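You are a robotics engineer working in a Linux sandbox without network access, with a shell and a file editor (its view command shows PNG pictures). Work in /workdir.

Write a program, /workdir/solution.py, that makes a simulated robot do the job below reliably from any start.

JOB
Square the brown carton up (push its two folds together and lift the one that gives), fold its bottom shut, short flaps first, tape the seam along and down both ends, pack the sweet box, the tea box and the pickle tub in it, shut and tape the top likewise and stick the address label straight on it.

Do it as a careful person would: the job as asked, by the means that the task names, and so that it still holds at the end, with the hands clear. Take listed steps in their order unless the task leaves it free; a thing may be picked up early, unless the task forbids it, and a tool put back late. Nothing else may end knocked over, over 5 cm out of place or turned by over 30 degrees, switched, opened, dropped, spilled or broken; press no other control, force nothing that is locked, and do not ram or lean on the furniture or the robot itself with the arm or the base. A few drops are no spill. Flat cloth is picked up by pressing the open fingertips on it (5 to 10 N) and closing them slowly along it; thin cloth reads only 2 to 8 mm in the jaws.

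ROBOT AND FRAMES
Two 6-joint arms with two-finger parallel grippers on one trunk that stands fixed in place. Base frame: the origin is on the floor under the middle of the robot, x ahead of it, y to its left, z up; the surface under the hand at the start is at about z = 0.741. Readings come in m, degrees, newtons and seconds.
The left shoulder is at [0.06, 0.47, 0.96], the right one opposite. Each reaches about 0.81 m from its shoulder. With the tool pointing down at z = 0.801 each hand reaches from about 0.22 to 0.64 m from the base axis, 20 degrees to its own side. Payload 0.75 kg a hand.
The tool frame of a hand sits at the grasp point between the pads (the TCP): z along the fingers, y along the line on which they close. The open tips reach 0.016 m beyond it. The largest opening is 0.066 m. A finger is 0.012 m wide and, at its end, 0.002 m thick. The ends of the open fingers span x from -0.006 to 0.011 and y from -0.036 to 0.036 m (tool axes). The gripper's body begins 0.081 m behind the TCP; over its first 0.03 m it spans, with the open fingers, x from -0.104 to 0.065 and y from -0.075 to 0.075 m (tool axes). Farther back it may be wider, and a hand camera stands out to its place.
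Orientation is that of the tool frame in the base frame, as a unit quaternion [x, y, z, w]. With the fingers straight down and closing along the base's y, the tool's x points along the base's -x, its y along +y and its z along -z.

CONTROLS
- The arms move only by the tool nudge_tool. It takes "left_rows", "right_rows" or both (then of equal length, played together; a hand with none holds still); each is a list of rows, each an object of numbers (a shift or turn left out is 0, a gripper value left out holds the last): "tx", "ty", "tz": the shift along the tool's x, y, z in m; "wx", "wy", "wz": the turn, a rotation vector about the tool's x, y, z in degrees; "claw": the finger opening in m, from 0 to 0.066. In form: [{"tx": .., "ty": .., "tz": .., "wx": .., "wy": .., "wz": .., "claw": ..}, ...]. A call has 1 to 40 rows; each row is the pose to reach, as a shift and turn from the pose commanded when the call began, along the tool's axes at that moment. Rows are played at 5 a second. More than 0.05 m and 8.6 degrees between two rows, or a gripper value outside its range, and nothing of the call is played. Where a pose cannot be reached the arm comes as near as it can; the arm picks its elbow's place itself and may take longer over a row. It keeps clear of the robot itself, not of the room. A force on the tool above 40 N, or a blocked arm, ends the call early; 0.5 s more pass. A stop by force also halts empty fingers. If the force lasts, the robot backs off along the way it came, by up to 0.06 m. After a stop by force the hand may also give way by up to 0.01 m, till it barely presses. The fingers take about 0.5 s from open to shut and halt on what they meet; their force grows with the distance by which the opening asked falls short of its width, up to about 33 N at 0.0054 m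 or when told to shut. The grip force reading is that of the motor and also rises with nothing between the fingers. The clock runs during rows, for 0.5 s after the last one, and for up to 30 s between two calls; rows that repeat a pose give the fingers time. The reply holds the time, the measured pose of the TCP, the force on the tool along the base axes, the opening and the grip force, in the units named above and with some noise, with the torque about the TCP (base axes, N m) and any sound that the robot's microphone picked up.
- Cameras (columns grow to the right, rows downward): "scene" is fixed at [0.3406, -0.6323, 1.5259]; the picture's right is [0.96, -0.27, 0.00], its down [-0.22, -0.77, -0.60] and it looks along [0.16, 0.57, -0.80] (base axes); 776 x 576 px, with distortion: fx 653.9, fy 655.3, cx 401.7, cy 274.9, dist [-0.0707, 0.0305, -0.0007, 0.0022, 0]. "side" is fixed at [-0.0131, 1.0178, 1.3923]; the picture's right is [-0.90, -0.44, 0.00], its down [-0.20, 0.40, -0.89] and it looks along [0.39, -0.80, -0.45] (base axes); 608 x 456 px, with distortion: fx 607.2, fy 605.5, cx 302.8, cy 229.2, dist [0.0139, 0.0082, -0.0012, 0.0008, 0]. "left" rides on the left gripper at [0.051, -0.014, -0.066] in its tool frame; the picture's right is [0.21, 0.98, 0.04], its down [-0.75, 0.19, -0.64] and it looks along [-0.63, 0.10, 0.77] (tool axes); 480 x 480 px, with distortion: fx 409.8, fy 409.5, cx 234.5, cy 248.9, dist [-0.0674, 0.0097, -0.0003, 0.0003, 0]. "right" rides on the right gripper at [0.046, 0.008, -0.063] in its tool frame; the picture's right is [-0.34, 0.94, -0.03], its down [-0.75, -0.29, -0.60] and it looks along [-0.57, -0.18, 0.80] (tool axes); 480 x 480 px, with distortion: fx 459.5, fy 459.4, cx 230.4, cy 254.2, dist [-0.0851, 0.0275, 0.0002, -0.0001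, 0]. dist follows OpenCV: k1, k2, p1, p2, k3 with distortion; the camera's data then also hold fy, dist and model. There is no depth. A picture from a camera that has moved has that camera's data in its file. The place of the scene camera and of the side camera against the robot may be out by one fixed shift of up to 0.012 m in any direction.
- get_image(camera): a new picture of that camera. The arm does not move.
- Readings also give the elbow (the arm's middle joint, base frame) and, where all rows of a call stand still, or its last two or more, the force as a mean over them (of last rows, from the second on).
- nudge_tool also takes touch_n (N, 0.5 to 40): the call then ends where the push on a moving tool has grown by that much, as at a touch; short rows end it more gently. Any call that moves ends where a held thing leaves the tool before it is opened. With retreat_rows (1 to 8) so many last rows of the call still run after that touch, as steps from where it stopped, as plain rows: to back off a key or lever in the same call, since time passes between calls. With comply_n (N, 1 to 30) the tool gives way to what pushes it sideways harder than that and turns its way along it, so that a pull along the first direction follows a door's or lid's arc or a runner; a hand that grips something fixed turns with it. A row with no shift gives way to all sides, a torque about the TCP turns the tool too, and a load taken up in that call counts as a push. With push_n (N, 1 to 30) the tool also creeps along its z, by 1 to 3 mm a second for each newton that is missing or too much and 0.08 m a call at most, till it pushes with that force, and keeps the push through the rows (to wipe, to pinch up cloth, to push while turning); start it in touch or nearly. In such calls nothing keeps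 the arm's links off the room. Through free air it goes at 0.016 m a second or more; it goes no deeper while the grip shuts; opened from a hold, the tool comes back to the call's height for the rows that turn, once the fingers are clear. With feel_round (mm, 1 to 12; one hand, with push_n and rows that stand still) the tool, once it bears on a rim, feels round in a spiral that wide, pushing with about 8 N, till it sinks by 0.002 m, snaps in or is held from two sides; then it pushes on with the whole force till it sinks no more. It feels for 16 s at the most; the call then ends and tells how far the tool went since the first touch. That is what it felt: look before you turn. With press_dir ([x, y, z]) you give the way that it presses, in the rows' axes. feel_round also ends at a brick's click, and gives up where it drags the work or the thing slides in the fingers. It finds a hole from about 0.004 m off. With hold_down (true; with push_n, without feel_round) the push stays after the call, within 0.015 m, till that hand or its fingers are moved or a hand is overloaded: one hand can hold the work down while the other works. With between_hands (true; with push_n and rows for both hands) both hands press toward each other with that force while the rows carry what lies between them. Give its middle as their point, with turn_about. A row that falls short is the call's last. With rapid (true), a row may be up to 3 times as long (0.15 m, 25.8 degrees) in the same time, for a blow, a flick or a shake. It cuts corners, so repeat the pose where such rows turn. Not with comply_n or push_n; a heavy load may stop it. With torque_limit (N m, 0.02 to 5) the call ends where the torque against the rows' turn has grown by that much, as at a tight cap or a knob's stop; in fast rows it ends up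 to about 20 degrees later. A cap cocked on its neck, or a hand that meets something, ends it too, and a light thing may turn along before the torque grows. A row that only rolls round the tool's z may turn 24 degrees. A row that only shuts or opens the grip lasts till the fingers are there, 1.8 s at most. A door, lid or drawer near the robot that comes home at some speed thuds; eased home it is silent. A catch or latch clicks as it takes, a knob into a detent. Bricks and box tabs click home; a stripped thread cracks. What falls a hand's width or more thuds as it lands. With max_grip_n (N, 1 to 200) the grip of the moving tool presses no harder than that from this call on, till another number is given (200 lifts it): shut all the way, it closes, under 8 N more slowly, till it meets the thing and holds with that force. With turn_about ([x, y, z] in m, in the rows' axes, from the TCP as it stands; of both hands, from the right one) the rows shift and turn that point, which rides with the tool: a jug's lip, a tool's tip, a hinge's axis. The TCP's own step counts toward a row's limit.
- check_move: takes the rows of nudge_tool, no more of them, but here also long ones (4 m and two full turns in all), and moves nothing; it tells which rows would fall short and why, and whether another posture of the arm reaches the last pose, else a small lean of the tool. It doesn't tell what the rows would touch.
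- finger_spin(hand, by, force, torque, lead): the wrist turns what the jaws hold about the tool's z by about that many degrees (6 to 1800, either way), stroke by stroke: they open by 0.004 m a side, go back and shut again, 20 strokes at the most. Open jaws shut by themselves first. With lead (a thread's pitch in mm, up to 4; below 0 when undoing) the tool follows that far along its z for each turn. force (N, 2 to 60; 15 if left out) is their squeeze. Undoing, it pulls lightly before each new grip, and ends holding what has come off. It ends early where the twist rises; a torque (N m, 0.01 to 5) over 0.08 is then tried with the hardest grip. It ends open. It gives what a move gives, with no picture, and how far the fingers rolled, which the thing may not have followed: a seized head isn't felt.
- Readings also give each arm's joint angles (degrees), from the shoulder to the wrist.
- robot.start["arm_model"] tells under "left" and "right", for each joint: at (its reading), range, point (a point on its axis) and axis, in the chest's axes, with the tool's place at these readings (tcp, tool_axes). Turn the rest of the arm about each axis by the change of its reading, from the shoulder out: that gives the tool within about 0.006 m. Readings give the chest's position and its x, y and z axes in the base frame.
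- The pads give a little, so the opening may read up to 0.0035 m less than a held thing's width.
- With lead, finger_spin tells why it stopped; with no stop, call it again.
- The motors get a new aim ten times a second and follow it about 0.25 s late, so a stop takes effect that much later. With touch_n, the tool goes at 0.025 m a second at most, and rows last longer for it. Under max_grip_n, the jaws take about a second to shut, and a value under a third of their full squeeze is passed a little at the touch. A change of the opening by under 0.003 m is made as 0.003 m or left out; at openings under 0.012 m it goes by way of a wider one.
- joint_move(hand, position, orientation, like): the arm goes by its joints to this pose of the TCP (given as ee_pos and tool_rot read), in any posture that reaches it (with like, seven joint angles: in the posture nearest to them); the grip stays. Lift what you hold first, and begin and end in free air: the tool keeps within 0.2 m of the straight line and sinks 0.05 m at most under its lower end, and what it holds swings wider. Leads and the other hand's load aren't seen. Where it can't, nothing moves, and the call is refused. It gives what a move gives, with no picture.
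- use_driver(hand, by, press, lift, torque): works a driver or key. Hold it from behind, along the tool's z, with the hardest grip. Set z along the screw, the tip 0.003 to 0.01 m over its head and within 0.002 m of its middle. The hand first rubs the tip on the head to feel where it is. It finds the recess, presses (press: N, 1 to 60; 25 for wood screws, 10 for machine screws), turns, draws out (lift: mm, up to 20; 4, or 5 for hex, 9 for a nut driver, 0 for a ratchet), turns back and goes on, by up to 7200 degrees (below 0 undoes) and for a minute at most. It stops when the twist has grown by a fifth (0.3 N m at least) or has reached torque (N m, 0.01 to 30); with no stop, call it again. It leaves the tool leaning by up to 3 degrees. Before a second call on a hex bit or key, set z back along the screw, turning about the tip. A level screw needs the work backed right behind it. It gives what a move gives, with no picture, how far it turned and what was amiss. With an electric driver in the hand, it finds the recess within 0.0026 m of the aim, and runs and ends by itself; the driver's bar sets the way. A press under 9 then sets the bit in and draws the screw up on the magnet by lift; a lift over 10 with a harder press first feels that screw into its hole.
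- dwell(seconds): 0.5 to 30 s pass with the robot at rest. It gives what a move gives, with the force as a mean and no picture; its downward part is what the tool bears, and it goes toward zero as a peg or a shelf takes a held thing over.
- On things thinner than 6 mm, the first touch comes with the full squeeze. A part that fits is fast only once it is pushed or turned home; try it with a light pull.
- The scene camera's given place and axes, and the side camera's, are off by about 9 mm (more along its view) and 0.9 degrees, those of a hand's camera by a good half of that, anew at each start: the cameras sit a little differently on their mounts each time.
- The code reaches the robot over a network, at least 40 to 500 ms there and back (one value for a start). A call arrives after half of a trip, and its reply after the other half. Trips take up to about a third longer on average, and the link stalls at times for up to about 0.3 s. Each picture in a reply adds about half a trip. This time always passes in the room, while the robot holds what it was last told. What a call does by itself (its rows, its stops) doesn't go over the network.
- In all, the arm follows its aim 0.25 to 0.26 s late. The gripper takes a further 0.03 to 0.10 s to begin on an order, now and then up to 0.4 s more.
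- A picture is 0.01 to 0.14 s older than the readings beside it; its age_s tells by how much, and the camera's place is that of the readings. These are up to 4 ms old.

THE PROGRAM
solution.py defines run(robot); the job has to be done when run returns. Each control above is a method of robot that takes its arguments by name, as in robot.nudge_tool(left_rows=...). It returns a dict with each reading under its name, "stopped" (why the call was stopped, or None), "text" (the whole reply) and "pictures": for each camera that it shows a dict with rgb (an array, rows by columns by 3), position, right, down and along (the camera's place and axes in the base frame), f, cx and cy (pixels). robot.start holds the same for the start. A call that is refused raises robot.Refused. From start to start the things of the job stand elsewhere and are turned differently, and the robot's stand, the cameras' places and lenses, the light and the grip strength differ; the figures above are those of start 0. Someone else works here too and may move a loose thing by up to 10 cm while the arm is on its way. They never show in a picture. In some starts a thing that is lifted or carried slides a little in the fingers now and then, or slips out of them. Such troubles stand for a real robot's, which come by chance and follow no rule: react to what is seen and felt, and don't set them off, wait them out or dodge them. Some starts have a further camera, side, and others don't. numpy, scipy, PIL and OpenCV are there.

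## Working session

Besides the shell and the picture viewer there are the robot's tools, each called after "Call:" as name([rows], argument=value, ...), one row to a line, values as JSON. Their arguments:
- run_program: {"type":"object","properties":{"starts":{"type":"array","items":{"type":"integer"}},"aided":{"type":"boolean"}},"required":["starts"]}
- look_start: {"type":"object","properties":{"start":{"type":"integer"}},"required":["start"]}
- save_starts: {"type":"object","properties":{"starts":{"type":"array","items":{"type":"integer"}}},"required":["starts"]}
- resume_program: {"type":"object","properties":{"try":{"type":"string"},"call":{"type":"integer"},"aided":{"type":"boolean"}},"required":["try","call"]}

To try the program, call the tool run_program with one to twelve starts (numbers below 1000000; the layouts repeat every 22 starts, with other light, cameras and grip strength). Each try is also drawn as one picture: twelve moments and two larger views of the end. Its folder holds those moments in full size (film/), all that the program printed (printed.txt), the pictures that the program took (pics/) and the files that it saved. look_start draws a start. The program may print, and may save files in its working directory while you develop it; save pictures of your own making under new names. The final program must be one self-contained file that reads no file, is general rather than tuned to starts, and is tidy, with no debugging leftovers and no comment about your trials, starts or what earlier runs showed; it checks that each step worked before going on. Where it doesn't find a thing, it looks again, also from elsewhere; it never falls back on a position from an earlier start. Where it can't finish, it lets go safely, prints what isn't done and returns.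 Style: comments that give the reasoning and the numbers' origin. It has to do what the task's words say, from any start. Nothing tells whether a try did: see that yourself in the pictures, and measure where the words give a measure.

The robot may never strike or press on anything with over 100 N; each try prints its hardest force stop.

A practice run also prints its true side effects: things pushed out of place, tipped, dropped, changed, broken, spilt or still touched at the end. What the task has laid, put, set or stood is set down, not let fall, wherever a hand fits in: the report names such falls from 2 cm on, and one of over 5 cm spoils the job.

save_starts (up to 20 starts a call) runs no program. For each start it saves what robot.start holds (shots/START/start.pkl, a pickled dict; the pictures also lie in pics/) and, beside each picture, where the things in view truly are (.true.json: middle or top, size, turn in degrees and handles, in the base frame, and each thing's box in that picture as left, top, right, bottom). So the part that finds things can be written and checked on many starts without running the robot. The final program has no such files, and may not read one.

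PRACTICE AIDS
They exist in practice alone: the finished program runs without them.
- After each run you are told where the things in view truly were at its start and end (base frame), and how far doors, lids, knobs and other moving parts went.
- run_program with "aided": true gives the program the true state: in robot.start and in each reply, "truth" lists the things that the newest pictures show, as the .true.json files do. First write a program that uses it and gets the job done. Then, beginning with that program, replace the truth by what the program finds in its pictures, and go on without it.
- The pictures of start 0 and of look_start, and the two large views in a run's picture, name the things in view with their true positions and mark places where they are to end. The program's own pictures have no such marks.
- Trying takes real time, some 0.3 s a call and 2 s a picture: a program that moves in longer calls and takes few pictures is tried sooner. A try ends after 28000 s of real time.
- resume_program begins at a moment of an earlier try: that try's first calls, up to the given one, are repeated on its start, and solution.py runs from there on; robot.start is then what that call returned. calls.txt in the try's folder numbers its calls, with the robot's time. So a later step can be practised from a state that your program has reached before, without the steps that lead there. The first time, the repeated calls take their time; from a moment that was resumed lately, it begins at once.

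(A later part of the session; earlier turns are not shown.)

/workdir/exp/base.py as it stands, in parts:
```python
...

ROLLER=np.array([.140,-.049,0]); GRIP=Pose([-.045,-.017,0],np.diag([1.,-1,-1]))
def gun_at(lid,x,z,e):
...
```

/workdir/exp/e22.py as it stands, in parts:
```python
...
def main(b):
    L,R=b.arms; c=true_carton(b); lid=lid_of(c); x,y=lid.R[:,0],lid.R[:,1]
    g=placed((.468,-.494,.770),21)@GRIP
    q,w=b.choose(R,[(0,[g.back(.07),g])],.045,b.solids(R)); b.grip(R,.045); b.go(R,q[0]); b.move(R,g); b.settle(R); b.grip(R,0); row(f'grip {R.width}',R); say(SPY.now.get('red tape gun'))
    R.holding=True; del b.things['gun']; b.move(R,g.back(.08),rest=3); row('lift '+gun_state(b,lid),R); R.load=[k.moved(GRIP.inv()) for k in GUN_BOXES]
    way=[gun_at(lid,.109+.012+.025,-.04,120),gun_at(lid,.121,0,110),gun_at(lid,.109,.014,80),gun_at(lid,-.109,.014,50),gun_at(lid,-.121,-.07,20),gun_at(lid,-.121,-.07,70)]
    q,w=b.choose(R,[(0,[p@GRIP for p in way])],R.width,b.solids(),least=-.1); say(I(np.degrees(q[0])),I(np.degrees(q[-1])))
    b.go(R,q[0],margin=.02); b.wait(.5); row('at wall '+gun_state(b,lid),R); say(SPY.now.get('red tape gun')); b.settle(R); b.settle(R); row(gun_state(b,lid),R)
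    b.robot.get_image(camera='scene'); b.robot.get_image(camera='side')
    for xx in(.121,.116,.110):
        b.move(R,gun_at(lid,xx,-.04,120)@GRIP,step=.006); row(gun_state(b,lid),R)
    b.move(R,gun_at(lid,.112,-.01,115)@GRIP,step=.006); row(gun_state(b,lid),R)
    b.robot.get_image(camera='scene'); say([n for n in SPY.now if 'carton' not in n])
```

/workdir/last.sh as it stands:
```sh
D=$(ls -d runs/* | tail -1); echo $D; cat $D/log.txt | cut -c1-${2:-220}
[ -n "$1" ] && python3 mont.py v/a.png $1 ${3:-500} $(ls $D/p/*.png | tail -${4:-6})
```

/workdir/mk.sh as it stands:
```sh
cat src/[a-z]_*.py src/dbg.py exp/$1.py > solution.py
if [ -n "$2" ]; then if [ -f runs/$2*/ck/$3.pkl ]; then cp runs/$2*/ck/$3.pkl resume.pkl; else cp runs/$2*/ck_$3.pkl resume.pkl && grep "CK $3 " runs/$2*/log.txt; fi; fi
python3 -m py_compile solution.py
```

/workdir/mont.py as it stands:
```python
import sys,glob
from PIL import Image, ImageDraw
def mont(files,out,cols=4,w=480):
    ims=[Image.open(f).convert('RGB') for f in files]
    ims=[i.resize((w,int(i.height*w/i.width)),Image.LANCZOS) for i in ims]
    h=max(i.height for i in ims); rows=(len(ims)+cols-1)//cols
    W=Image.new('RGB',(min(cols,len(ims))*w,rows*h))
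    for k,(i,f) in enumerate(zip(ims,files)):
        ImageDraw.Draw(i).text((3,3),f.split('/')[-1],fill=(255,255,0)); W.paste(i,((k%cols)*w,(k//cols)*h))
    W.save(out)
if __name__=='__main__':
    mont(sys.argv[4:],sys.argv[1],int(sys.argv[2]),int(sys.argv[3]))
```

View /workdir/v/a.png

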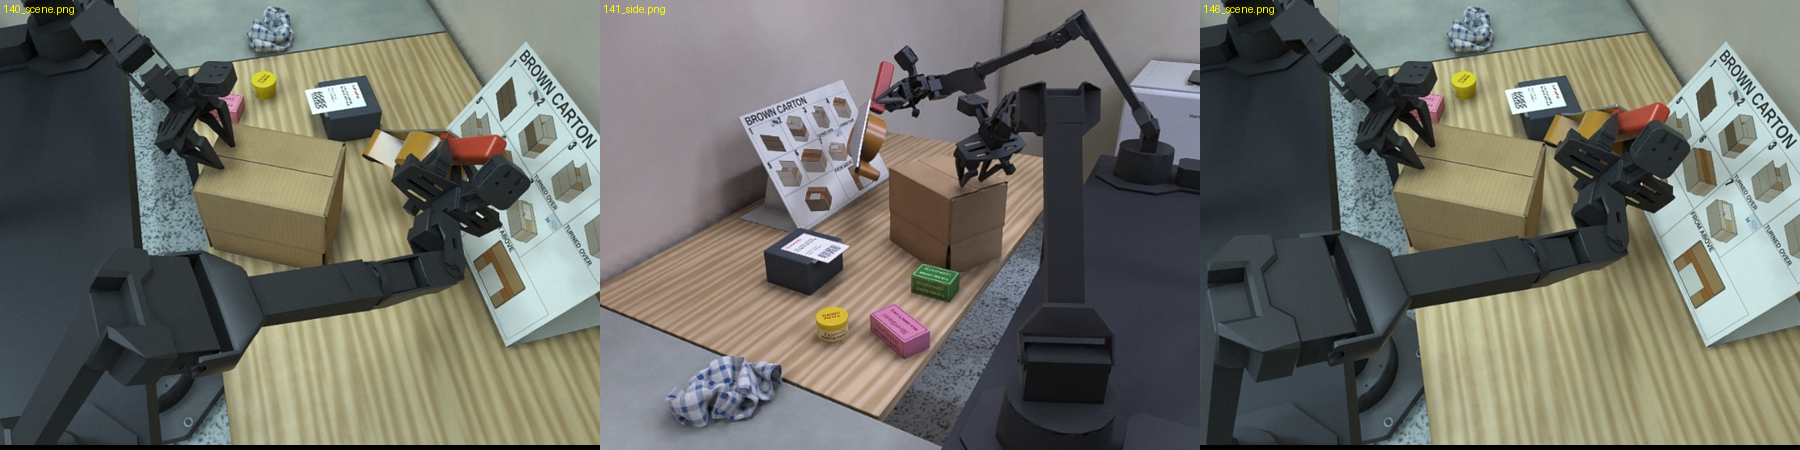

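```bash
cd /workdir
sed -i 's/GRIP=Pose(\[-.045,-.017,0\],np.diag(\[1.,-1,-1\]))/GRIP=Pose([-.036,-.017,0],pointing(EX,46,0))/' exp/base.py exp/e22.py && sed -i 's/,.045,b.solids(R)); b.grip(R,.045)/,.04,b.solids(R),least=-.003); b.grip(R,.04)/; s/-.04,120/-.04,110/g; s/-.01,115/-.01,110/' exp/e22.py && sh mk.sh e22 031 123 && python3 mock.py r | grep -v ' C\[\|name'
```

```text
model err 0.0021445195991913746
[11,44,40,48,77,-48] [71,5,105,-41,33,27]
['sweet box', 'tea box', 'pickle tub', 'address label', 'red tape gun', 'label feeder']
real 0
```

Call:
resume_program(try="031_start0", call=123, aided=true)

```text
start 0: the program ran to its end; ended at 279 s after 19 calls; force stops 0; side effects: parcel back bottom is still touched; parcel front bottom is still touched; parcel gun is still touched; picture: runs/033_start0/film.png
truly, at the start (base frame, m): brown carton middle [0.477, -0.1, 0.743], turned -93.0 degrees; sweet box middle [0.367, 0.255, 0.76], turned -28.0 degrees; brown carton inside top [0.432, -0.098, 0.82], turned -93.0 degrees; tea box middle [0.37, 0.083, 0.762], turned 177.0 degrees; pickle tub middle [0.48, 0.294, 0.761], turned -135.0 degrees; address label middle [0.605, 0.148, 0.816], turned -93.0 degrees; brown carton left bottom flap middle [0.394, -0.066, 0.75], turned to 0.0 degrees (shut 90.0, open 0.0); brown carton front bottom flap middle [0.388, -0.096, 0.743], turned to 0.0 degrees (shut 90.0, open 0.0); brown carton back bottom flap middle [0.38, -0.245, 0.752], turned to 0.0 degrees (shut 90.0, open 0.0); brown carton left wall middle [0.478, -0.07, 0.75], turned to 2.0 degrees (shut 90.0, open 0.0); brown carton right bottom flap middle [0.383, -0.276, 0.746], turned to -0.0 degrees (shut 90.0, open 0.0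); brown carton back wall middle [0.469, -0.25, 0.752], turned to 178.0 degrees (shut 90.0, open 0.0); brown carton right wall middle [0.467, -0.28, 0.746], turned to 2.0 degrees (shut 90.0, open 0.0); brown carton left top flap middle [0.563, -0.075, 0.75], turned to 0.0 degrees (shut 90.0, open 0.0); brown carton front top flap middle [0.566, -0.105, 0.743], turned to 0.0 degrees (shut 90.0, open 0.0); brown carton back top flap middle [0.558, -0.255, 0.752], turned to 0.0 degrees (shut 90.0, open 0.0)
truly, at the end (base frame, m): brown carton middle [0.386, -0.158, 0.868], turned -30.0 degrees; sweet box middle [0.367, 0.255, 0.76], turned -28.0 degrees; brown carton inside top [0.424, -0.091, 0.912], turned -30.0 degrees; tea box middle [0.37, 0.086, 0.762], turned 179.0 degrees; pickle tub middle [0.48, 0.294, 0.761], turned -135.0 degrees; address label middle [0.605, 0.148, 0.816], turned -93.0 degrees; brown carton left bottom flap middle [0.363, -0.056, 0.914], turned to 90.0 degrees (shut 90.0, open 0.0); red tape gun middle [0.607, -0.198, 1.027], turned 153.0 degrees; brown carton left wall middle [0.329, -0.038, 0.868], turned to 91.0 degrees (shut 90.0, open 0.0); brown carton back bottom flap middle [0.44, -0.056, 0.918], turned to 90.3 degrees (shut 90.0, open 0.0); brown carton front bottom flap middle [0.405, -0.125, 0.918], turned to 90.3 degrees (shut 90.0, open 0.0); brown carton back wall middle [0.459, -0.023, 0.868], turned to 88.9 degrees (shut 90.0, open 0.0); brown carton right bottom flap middle [0.482, -0.125, 0.914], turned to 90.0 degrees (shut 90.0, open 0.0); brown carton left top flap middle [0.329, -0.037, 0.783], turned to -1.3 degrees (shut 90.0, open 0.0); brown carton front top flap middle [0.387, -0.156, 0.779], turned to 3.9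 degrees (shut 90.0, open 0.0); brown carton back top flap middle [0.459, -0.022, 0.779], turned to -1.3 degrees (shut 90.0, open 0.0)
truly, parts that move: brown carton left bottom flap turns from 90 (shut) to 0 (open) degrees: 0 at the start, 0 to 90 on the way, 90 at the end; brown carton front bottom flap turns from 90 (shut) to 0 (open) degrees: 0 at the start, 0 to 90.3 on the way, 90.3 at the end; brown carton back bottom flap turns from 90 (shut) to 0 (open) degrees: 0 at the start, 0 to 90.3 on the way, 90.3 at the end; brown carton left wall turns from 90 (shut) to 0 (open) degrees: 2 at the start, 2 to 91.1 on the way, 91 at the end; brown carton right bottom flap turns from 90 (shut) to 0 (open) degrees: -0 at the start, -0 to 90 on the way, 90 at the end; brown carton back wall turns from 90 (shut) to 0 (open) degrees: 178 at the start, 88.9 to 178 on the way, 88.9 at the end; brown carton right wall turns from 90 (shut) to 0 (open) degrees: 2 at the start, 2 to 91.1 on the way, 91.1 at the end; brown carton left top flap turns from 90 (shut) to 0 (open) degrees: 0 at the start, -1.3 to 0 on the way, -1.3 at the end
```

```bash
cd /workdir && sh last.sh 3 260 600 3 | sed 's/ C\[386,-158,868\] y-30 t90//'
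```

```text
runs/033_start0
grip 0.0217 #129 r e[2,-1,2] F[0,0,2] w91.1 [90,90,90,90]
{'name': 'red tape gun', 'centre': [0.469, -0.495, 0.77], 'size': [0.307, 0.125, 0.058], 'yaw': 22.0, 'tilt': 0, 'foot_top_z': [0.741, 0.799], 'handles': [[0.389, -0.547, 0.77]]}
lift gun in hand [-1,0,-1] roller [324,-295,-97] #130 r e[-6,2,-4] F[4,-1,-8] w91.1 [90,90,90,90]
[11,44,41,48,77,-48] [71,5,105,-41,33,27]
at wall gun in hand [-4,-3,-5] roller [144,-5,-48] #133 r e[-2,0,-8] F[-13,-2,-7] w91.1 [90,90,90,90]
{'name': 'red tape gun', 'centre': [0.63, -0.205, 0.989], 'size': [0.307, 0.125, 0.058], 'yaw': 155.0, 'tilt': 89, 'foot_top_z': [0.823, 1.155], 'handles': [[0.644, -0.21, 1.083]]}
gun in hand [-4,-2,-4] roller [143,-3,-38] #135 r e[0,1,1] F[-9,-2,-6] w91.1 [90,90,90,90]
gun in hand [-3,-2,-4] roller [123,-5,-46] #138 r e[2,-2,-7] F[15,3,-2] w91.1 [90,90,90,90]
gun in hand [-3,-2,-4] roller [122,-6,-45] #139 r e[5,-6,-6] F[15,2,-2] w91.1 [90,90,90,90]
gun in hand [-4,-2,-4] roller [122,-7,-45] #140 r e[7,-10,-5] F[16,2,-2] w91.1 [90,90,90,90]
gun in hand [-3,-2,-4] roller [122,-8,-11] #141 r e[5,-9,0] F[-10,-4,-8] w91.0 [90,90,90,90]
['sweet box', 'tea box', 'pickle tub', 'address label', 'red tape gun']
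real 39
```

View /workdir/v/a.png

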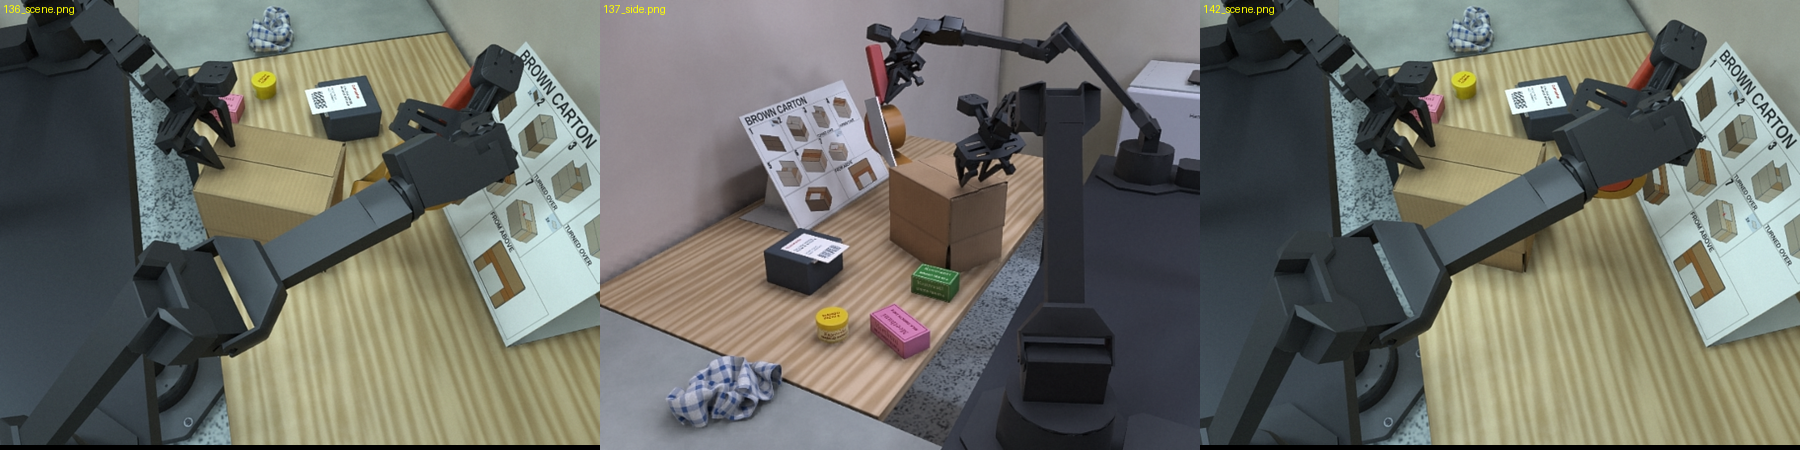

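```bash
cd /workdir && ls . src exp an && wc -l src/*.py exp/base.py
```

```text
.:
__pycache__
an
exp
last.sh
mk.sh
mock.py
mont.py
near.py
old
pics
res.py
resume.pkl
runs
shots
solution.py
src
start0
tr.py
v

an:
003_start0_cams.pkl
003_start5_cams.pkl
errmodel.py
fing.py
flatfit.py
layouts.py
lib.py
scene_err.pkl
shotcam.py
stiff.py
t1.py
t2.py
t3.py
truecam.py

exp:
base.py
e1.py
e10.py
e11.py
e12.py
e13.py
e14.py
e15.py
e16.py
e17.py
e18.py
e19.py
e2.py
e20.py
e21.py
e22.py
e3.py
e4.py
e5.py
e6.py
e7.py
e8.py
e9.py
t.py

src:
a_geom.py
b_arm.py
bot1.py
c_things.py
cal0.py
dbg.py
kin.py
  268 src/a_geom.py
  273 src/b_arm.py
  122 src/bot1.py
   51 src/c_things.py
   16 src/cal0.py
  124 src/dbg.py
   43 src/kin.py
   26 exp/base.py
  923 total
```

```bash
cd /workdir && cat src/a_geom.py src/c_things.py
```

```text
import itertools
import re
from functools import lru_cache

import cv2
import numpy as np
from scipy.optimize import least_squares
from scipy.spatial.transform import Rotation

# ======================================================================== geometry

EX, EY, UP = np.eye(3)


class Failed(Exception):
    """A step cannot be done, or its check shows that it did not work."""


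def unit(v):
    v = np.asarray(v, float)
    return v / np.linalg.norm(v)


def norm(v):
    return float(np.linalg.norm(v))


def sind(deg):
    return np.sin(np.radians(deg))


def cosd(deg):
    return np.cos(np.radians(deg))


def wrap(deg, period=360.):
    return (deg + period / 2) % period - period / 2


def heading(deg):
    return np.array([cosd(deg), sind(deg), 0.])


def azimuth(v):
    return float(np.degrees(np.arctan2(v[1], v[0])))


def level(v):
    return np.array([v[0], v[1], 0.])


def from_vec(w):
    return cv2.Rodrigues(np.array(w, float))[0]


def to_vec(R):
    return Rotation.from_matrix(R).as_rotvec()


def rot(axis, deg):
    return from_vec(unit(axis) * np.radians(deg))


def axes_zx(z, x):
    """Axes with the given z, and x as near to the given one as it can be."""
    z = unit(z)
    x = unit(x - z * (z @ x))
    return np.column_stack([x, np.cross(z, x), z])


def pointing(toward, dip, roll=0.):
    """Tool axes: fingers along the level direction `toward`, `dip` degrees below level.

    At roll 0 the hand's camera is on top (or ahead, for a dip of 90); at 180 underneath.
    """
    d = unit(level(toward))
    return axes_zx(d * cosd(dip) - UP * sind(dip), d * sind(dip) + UP * cosd(dip)) @ rot(UP, roll)


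class Pose:
    """A place and axes. `a @ b` chains poses, `a @ points` maps points."""

    def __init__(self, p=(0., 0., 0.), R=np.eye(3)):
        self.p, self.R = np.array(p, float), np.array(R, float)

    def __matmul__(self, other):
        if isinstance(other, Pose):
            return Pose(self.p + self.R @ other.p, self.R @ other.R)
        return np.asarray(other, float) @ self.R.T + self.p

    def inv(self):
        return Pose(-self.p @ self.R, self.R.T)

    def shifted(self, v):
        return Pose(self.p + v, self.R)

    def back(self, distance):
        """Drawn back along its own z."""
        return self.shifted(-distance * self.R[:, 2])

    def turned(self, axis, deg, about):
        R = rot(axis, deg)
        return Pose(about + R @ (self.p - about), R @ self.R)

    def toward(self, other, share):
        return Pose(self.p + share * (other.p - self.p), self.R @ from_vec(share * to_vec(self.R.T @ other.R)))

    def angle_to(self, other):
        return float(np.degrees(np.arccos(np.clip((np.sum(self.R * other.R) - 1) / 2, -1, 1))))


def placed(p, yaw):
    return Pose(p, rot(UP, yaw))


def between(poses, step, turn):
    """The poses, filled in so that no two neighbours differ by more than step (m) and turn (degrees)."""
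    out = [poses[0]]
    for a, b in zip(poses, poses[1:]):
        n = int(np.ceil(max(norm(b.p - a.p) / step, a.angle_to(b) / turn, 1.) - 1e-6))
        out += [a.toward(b, k / n) for k in range(1, n)] + [b]
    return out


class Box:
    """A block, given by its extents along the axes of a pose."""

    def __init__(self, pose, x, y, z):
        low, high = np.sort([x, y, z], axis=1).T
        self.pose, self.half = Pose(pose @ ((low + high) / 2), pose.R), (high - low) / 2

    def moved(self, pose):
        return Box(pose @ self.pose, *zip(-self.half, self.half))

    def skin(self, step=.016):
        """Points that cover the faces."""
        ticks = [np.linspace(-h, h, int(np.ceil(2 * h / step)) + 1) for h in self.half]
        grid = np.stack(np.meshgrid(*ticks), -1).reshape(-1, 3)
        return self.pose @ grid[(np.abs(grid) > self.half - 1e-9).any(1)]


class Solids:
    """Several boxes, stacked for quick distances."""

    def __init__(self, boxes):
        self.R = np.concatenate([b.pose.R.T for b in boxes]).astype(np.float32)
        self.offset = np.concatenate([b.pose.p @ b.pose.R for b in boxes]).astype(np.float32)[:, None]
        self.half = np.concatenate([b.half for b in boxes]).astype(np.float32)[:, None]

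    def distance(self, points):
        """Signed distance of each point from the nearest box."""
        d = (np.abs(self.R @ points.T.astype(np.float32) - self.offset) - self.half).reshape(-1, 3, len(points))
        return (np.sqrt((np.maximum(d, 0) ** 2).sum(1)) + np.minimum(d.max(1), 0)).min(0)


# ======================================================================== the robot's build

# Link lengths and joint ranges are those of robot.start["arm_model"]. The three wrist axes meet in
# one point, so the joint angles for a pose follow in closed form.
SIDE = {'left': 1., 'right': -1.}
UPPER_ARM, FOREARM, HAND = np.hypot(.3, .06), .3, .2
CRANK = np.arctan2(.06, .3)
JOINT_LOW = np.radians([-175, -104, 2, -175, -105, -175])
JOINT_HIGH = np.radians([175, 70, 178, 175, 126, 175])
OPEN = .066
TIP = np.array([.0045, 0., .0155])          # middle of the fingers' ends, in tool axes

# The gripper's body in tool axes, measured in pictures: rail, camera, its bracket, the housing on
# the other side, its bracket, motor, wrist.
BODY = [Box(Pose(), *extents) for extents in (
    ((-.022, .017), (-.076, .076), (-.100, -.076)),
    ((.040, .067), (-.036, .036), (-.096, -.064)),
    ((.015, .050), (-.020, .020), (-.108, -.085)),
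    ((-.118, -.060), (-.024, .024), (-.138, -.092)),
    ((-.062, -.020), (-.015, .015), (-.138, -.110)),
    ((-.040, .020), (-.036, .036), (-.138, -.100)),
    ((-.030, .030), (-.040, .040), (-.225, -.138)))]
TRUNK = [Box(Pose(), (-.4, .18), (-.6, .6), (0., .835))] + [
    Box(Pose((.06, y, 0.)), (-.06, .06), (-.06, .06), (.83, .98)) for y in (-.47, .47)]


def shoulder(hand):
    return np.array([.06, .47 * SIDE[hand], .96])


def turn_y(a):
    c, s = np.cos(a), np.sin(a)
    return np.array([[c, 0, s], [0, 1, 0], [-s, 0, c]])


def turn_z(a):
    c, s = np.cos(a), np.sin(a)
    return np.array([[c, -s, 0], [s, c, 0], [0, 0, 1]])


def chain(hand, q):
    """The tool's pose, and a point on each joint's axis with that axis."""
    s, base = -SIDE[hand], shoulder(hand)
    waist = turn_z(s * q[0])
    elbow = base + waist @ turn_y(q[1]) @ [.06, 0, .3]
    fore = waist @ turn_y(q[1] + q[2])
    wrist = elbow + FOREARM * fore[:, 2]
    rolled = fore @ turn_z(s * q[3])
    R = rolled @ turn_y(q[4]) @ turn_z(s * q[5])
    return (Pose(wrist + HAND * R[:, 2], R), np.array([base, base, elbow, wrist, wrist, wrist]),
            np.array([s * UP, waist[:, 1], waist[:, 1], s * fore[:, 2], rolled[:, 1], s * R[:, 2]]))


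def inverse(hand, pose, flip):
    """Joint angles for a pose, elbow up, with the wrist bent one way or (flip) the other."""
    s, w = -SIDE[hand], pose.p - HAND * pose.R[:, 2] - shoulder(hand)
    d = norm(w)
    if not .1 < d < UPPER_ARM + FOREARM - 1e-3:
        return None
    waist, slant = np.arctan2(w[1], w[0]), np.arctan2(np.hypot(w[0], w[1]), w[2])
    q1 = slant - np.arccos((UPPER_ARM ** 2 + d * d - FOREARM ** 2) / (2 * UPPER_ARM * d)) - CRANK
    q2 = slant + np.arccos((FOREARM ** 2 + d * d - UPPER_ARM ** 2) / (2 * FOREARM * d)) - q1
    M = (turn_z(waist) @ turn_y(q1 + q2)).T @ pose.R
    k = -1. if flip else 1.
    return np.array([s * waist, q1, q2, s * np.arctan2(k * M[1, 2], k * M[0, 2]),
                     k * np.arccos(np.clip(M[2, 2], -1, 1)), s * np.arctan2(k * M[2, 1], -k * M[2, 0])])


def with_tip(point, R, tip=TIP):
    """The tool's pose that puts a point of the fingers at `point`."""
    return Pose(point - R @ tip, R)


@lru_cache(maxsize=None)
def finger_points(opening):
    """Points on both fingers, which widen from the tip; each row is z, x range, inner and outer face."""
    shape = np.array([[.0155, -.001, .010, 0, .002], [-.040, -.023, .021, .002, .026], [-.076, -.023, .021, .004, .026]])
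    points = []
    for z in (.0155, .008, 0, -.01, -.02, -.03, -.04, -.055, -.07):
        x0, x1, y0, y1 = (np.interp(-z, -shape[:, 0], shape[:, k]) for k in range(1, 5))
        points += [(x, s * (opening / 2 + y), z) for x in (x0, (x0 + x1) / 2, x1) for y in (y0, y1) for s in (-1, 1)]
    return np.array(points)


BODY_POINTS = np.concatenate([box.skin(.022) for box in BODY])
LINK_RADIUS = .036


def link_points(joints):
    """Points along the forearm and the outer half of the upper arm."""
    t = np.linspace(0, 1, 11)[:, None]
    return np.concatenate([joints[2] + t * (joints[3] - joints[2]), joints[2] + t[1:6] * (joints[1] - joints[2])])


def arm_boxes(hand, q, opening):
    tool, joints, axes = chain(hand, q)
    w = opening / 2
    boxes = [b.moved(tool) for b in BODY]
    boxes += [Box(tool, (-.012, .016), (-w - .013, w + .013), (-.012, .016)),
              Box(tool, (-.023, .021), (-w - .026, w + .026), (-.076, -.012))]
    for a, b in ((joints[1], joints[2]), (joints[2], joints[3])):
        boxes.append(Box(Pose(a, axes_zx(b - a, axes[1])), (-.04, .04), (-.035, .035), (0, norm(b - a) + .02)))
    return boxes


def gravity_torques(hand, q):
    """What the joints bear (N m), with the links as three point masses."""
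    tool, joints, axes = chain(hand, q)
    torques = np.zeros(6)
    for mass, centre, n in ((.8, joints[1] + .7 * (joints[2] - joints[1]), 2),
                            (.7, joints[2] + .6 * (joints[3] - joints[2]), 3), (.8, tool @ [-.012, 0, -.115], 6)):
        torques[:n] += (np.cross(centre - joints[:n], -9.81 * mass * UP) * axes[:n]).sum(1)
    return torques


# ======================================================================== the things

# The carton is a stock size: inside length and width, board, flap length, gap beside a flap.
LENGTH, WIDTH, BOARD, FLAP, SLOT = .21, .15, .004, .075, .0035
FRONT, RIGHT, BACK, LEFT = range(4)
BOTTOM, TOP = -1, 1
SPAN = (LENGTH, WIDTH, LENGTH, WIDTH)
CREASE = (.0505, .0465, .0505, .0465)       # from mid-height; the short flaps fold under the long ones
LID = CREASE[FRONT] + BOARD / 2             # outside of the shut top or bottom


class Carton:
    """The carton's shape. Its pose is in the middle of the front wall's inside, the wall that
    lies on the table at first: x to the right, y to the carton's top, z into the carton."""

    def __init__(self, pose, corner=2.):
        self.pose, self.corner = pose, corner           # corner: 2 degrees when flat, 90 when square
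        self.flaps = {(k, end): 0. for k in range(4) for end in (BOTTOM, TOP)}

    def edge(self, k):
        """The middle of the crease at which wall k begins."""
        side = WIDTH * np.array([cosd(self.corner), 0, sind(self.corner)])
        return self.pose @ (EX * LENGTH * (.5 if k % 4 in (1, 2) else -.5) + side * (k % 4 > 1))

    @property
    def middle(self):
        return (self.edge(0) + self.edge(2)) / 2

    def wall(self, k):
        """x along the wall, y to the top, z inward."""
        a, b, y = self.edge(k), self.edge(k + 1), self.pose.R[:, 1]
        x = unit(b - a)
        z = np.cross(x, y)
        return Pose((a + b) / 2 - z * BOARD / 2, np.column_stack([x, y, z]))

    def flap(self, k, end, angle=None):
        """x along the crease, y from there along the flap, z to its inner side."""
        angle = self.flaps[k, end] if angle is None else angle
        return self.wall(k) @ Pose((0, end * CREASE[k], 0), np.diag([end, end, 1.]) @ rot(EX, angle))

    def wall_box(self, k):
        return Box(self.wall(k), (-SPAN[k] / 2, SPAN[k] / 2), (-CREASE[k], CREASE[k]), (-BOARD / 2, BOARD / 2))

    def flap_box(self, k, end, angle=None):
        return Box(self.flap(k, end, angle), (SLOT - SPAN[k] / 2, SPAN[k] / 2 - SLOT), (0, FLAP), (-BOARD / 2, BOARD / 2))

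    def boxes(self, without=()):
        return ([self.wall_box(k) for k in range(4) if k not in without]
                + [self.flap_box(*key) for key in self.flaps if key not in without])
```

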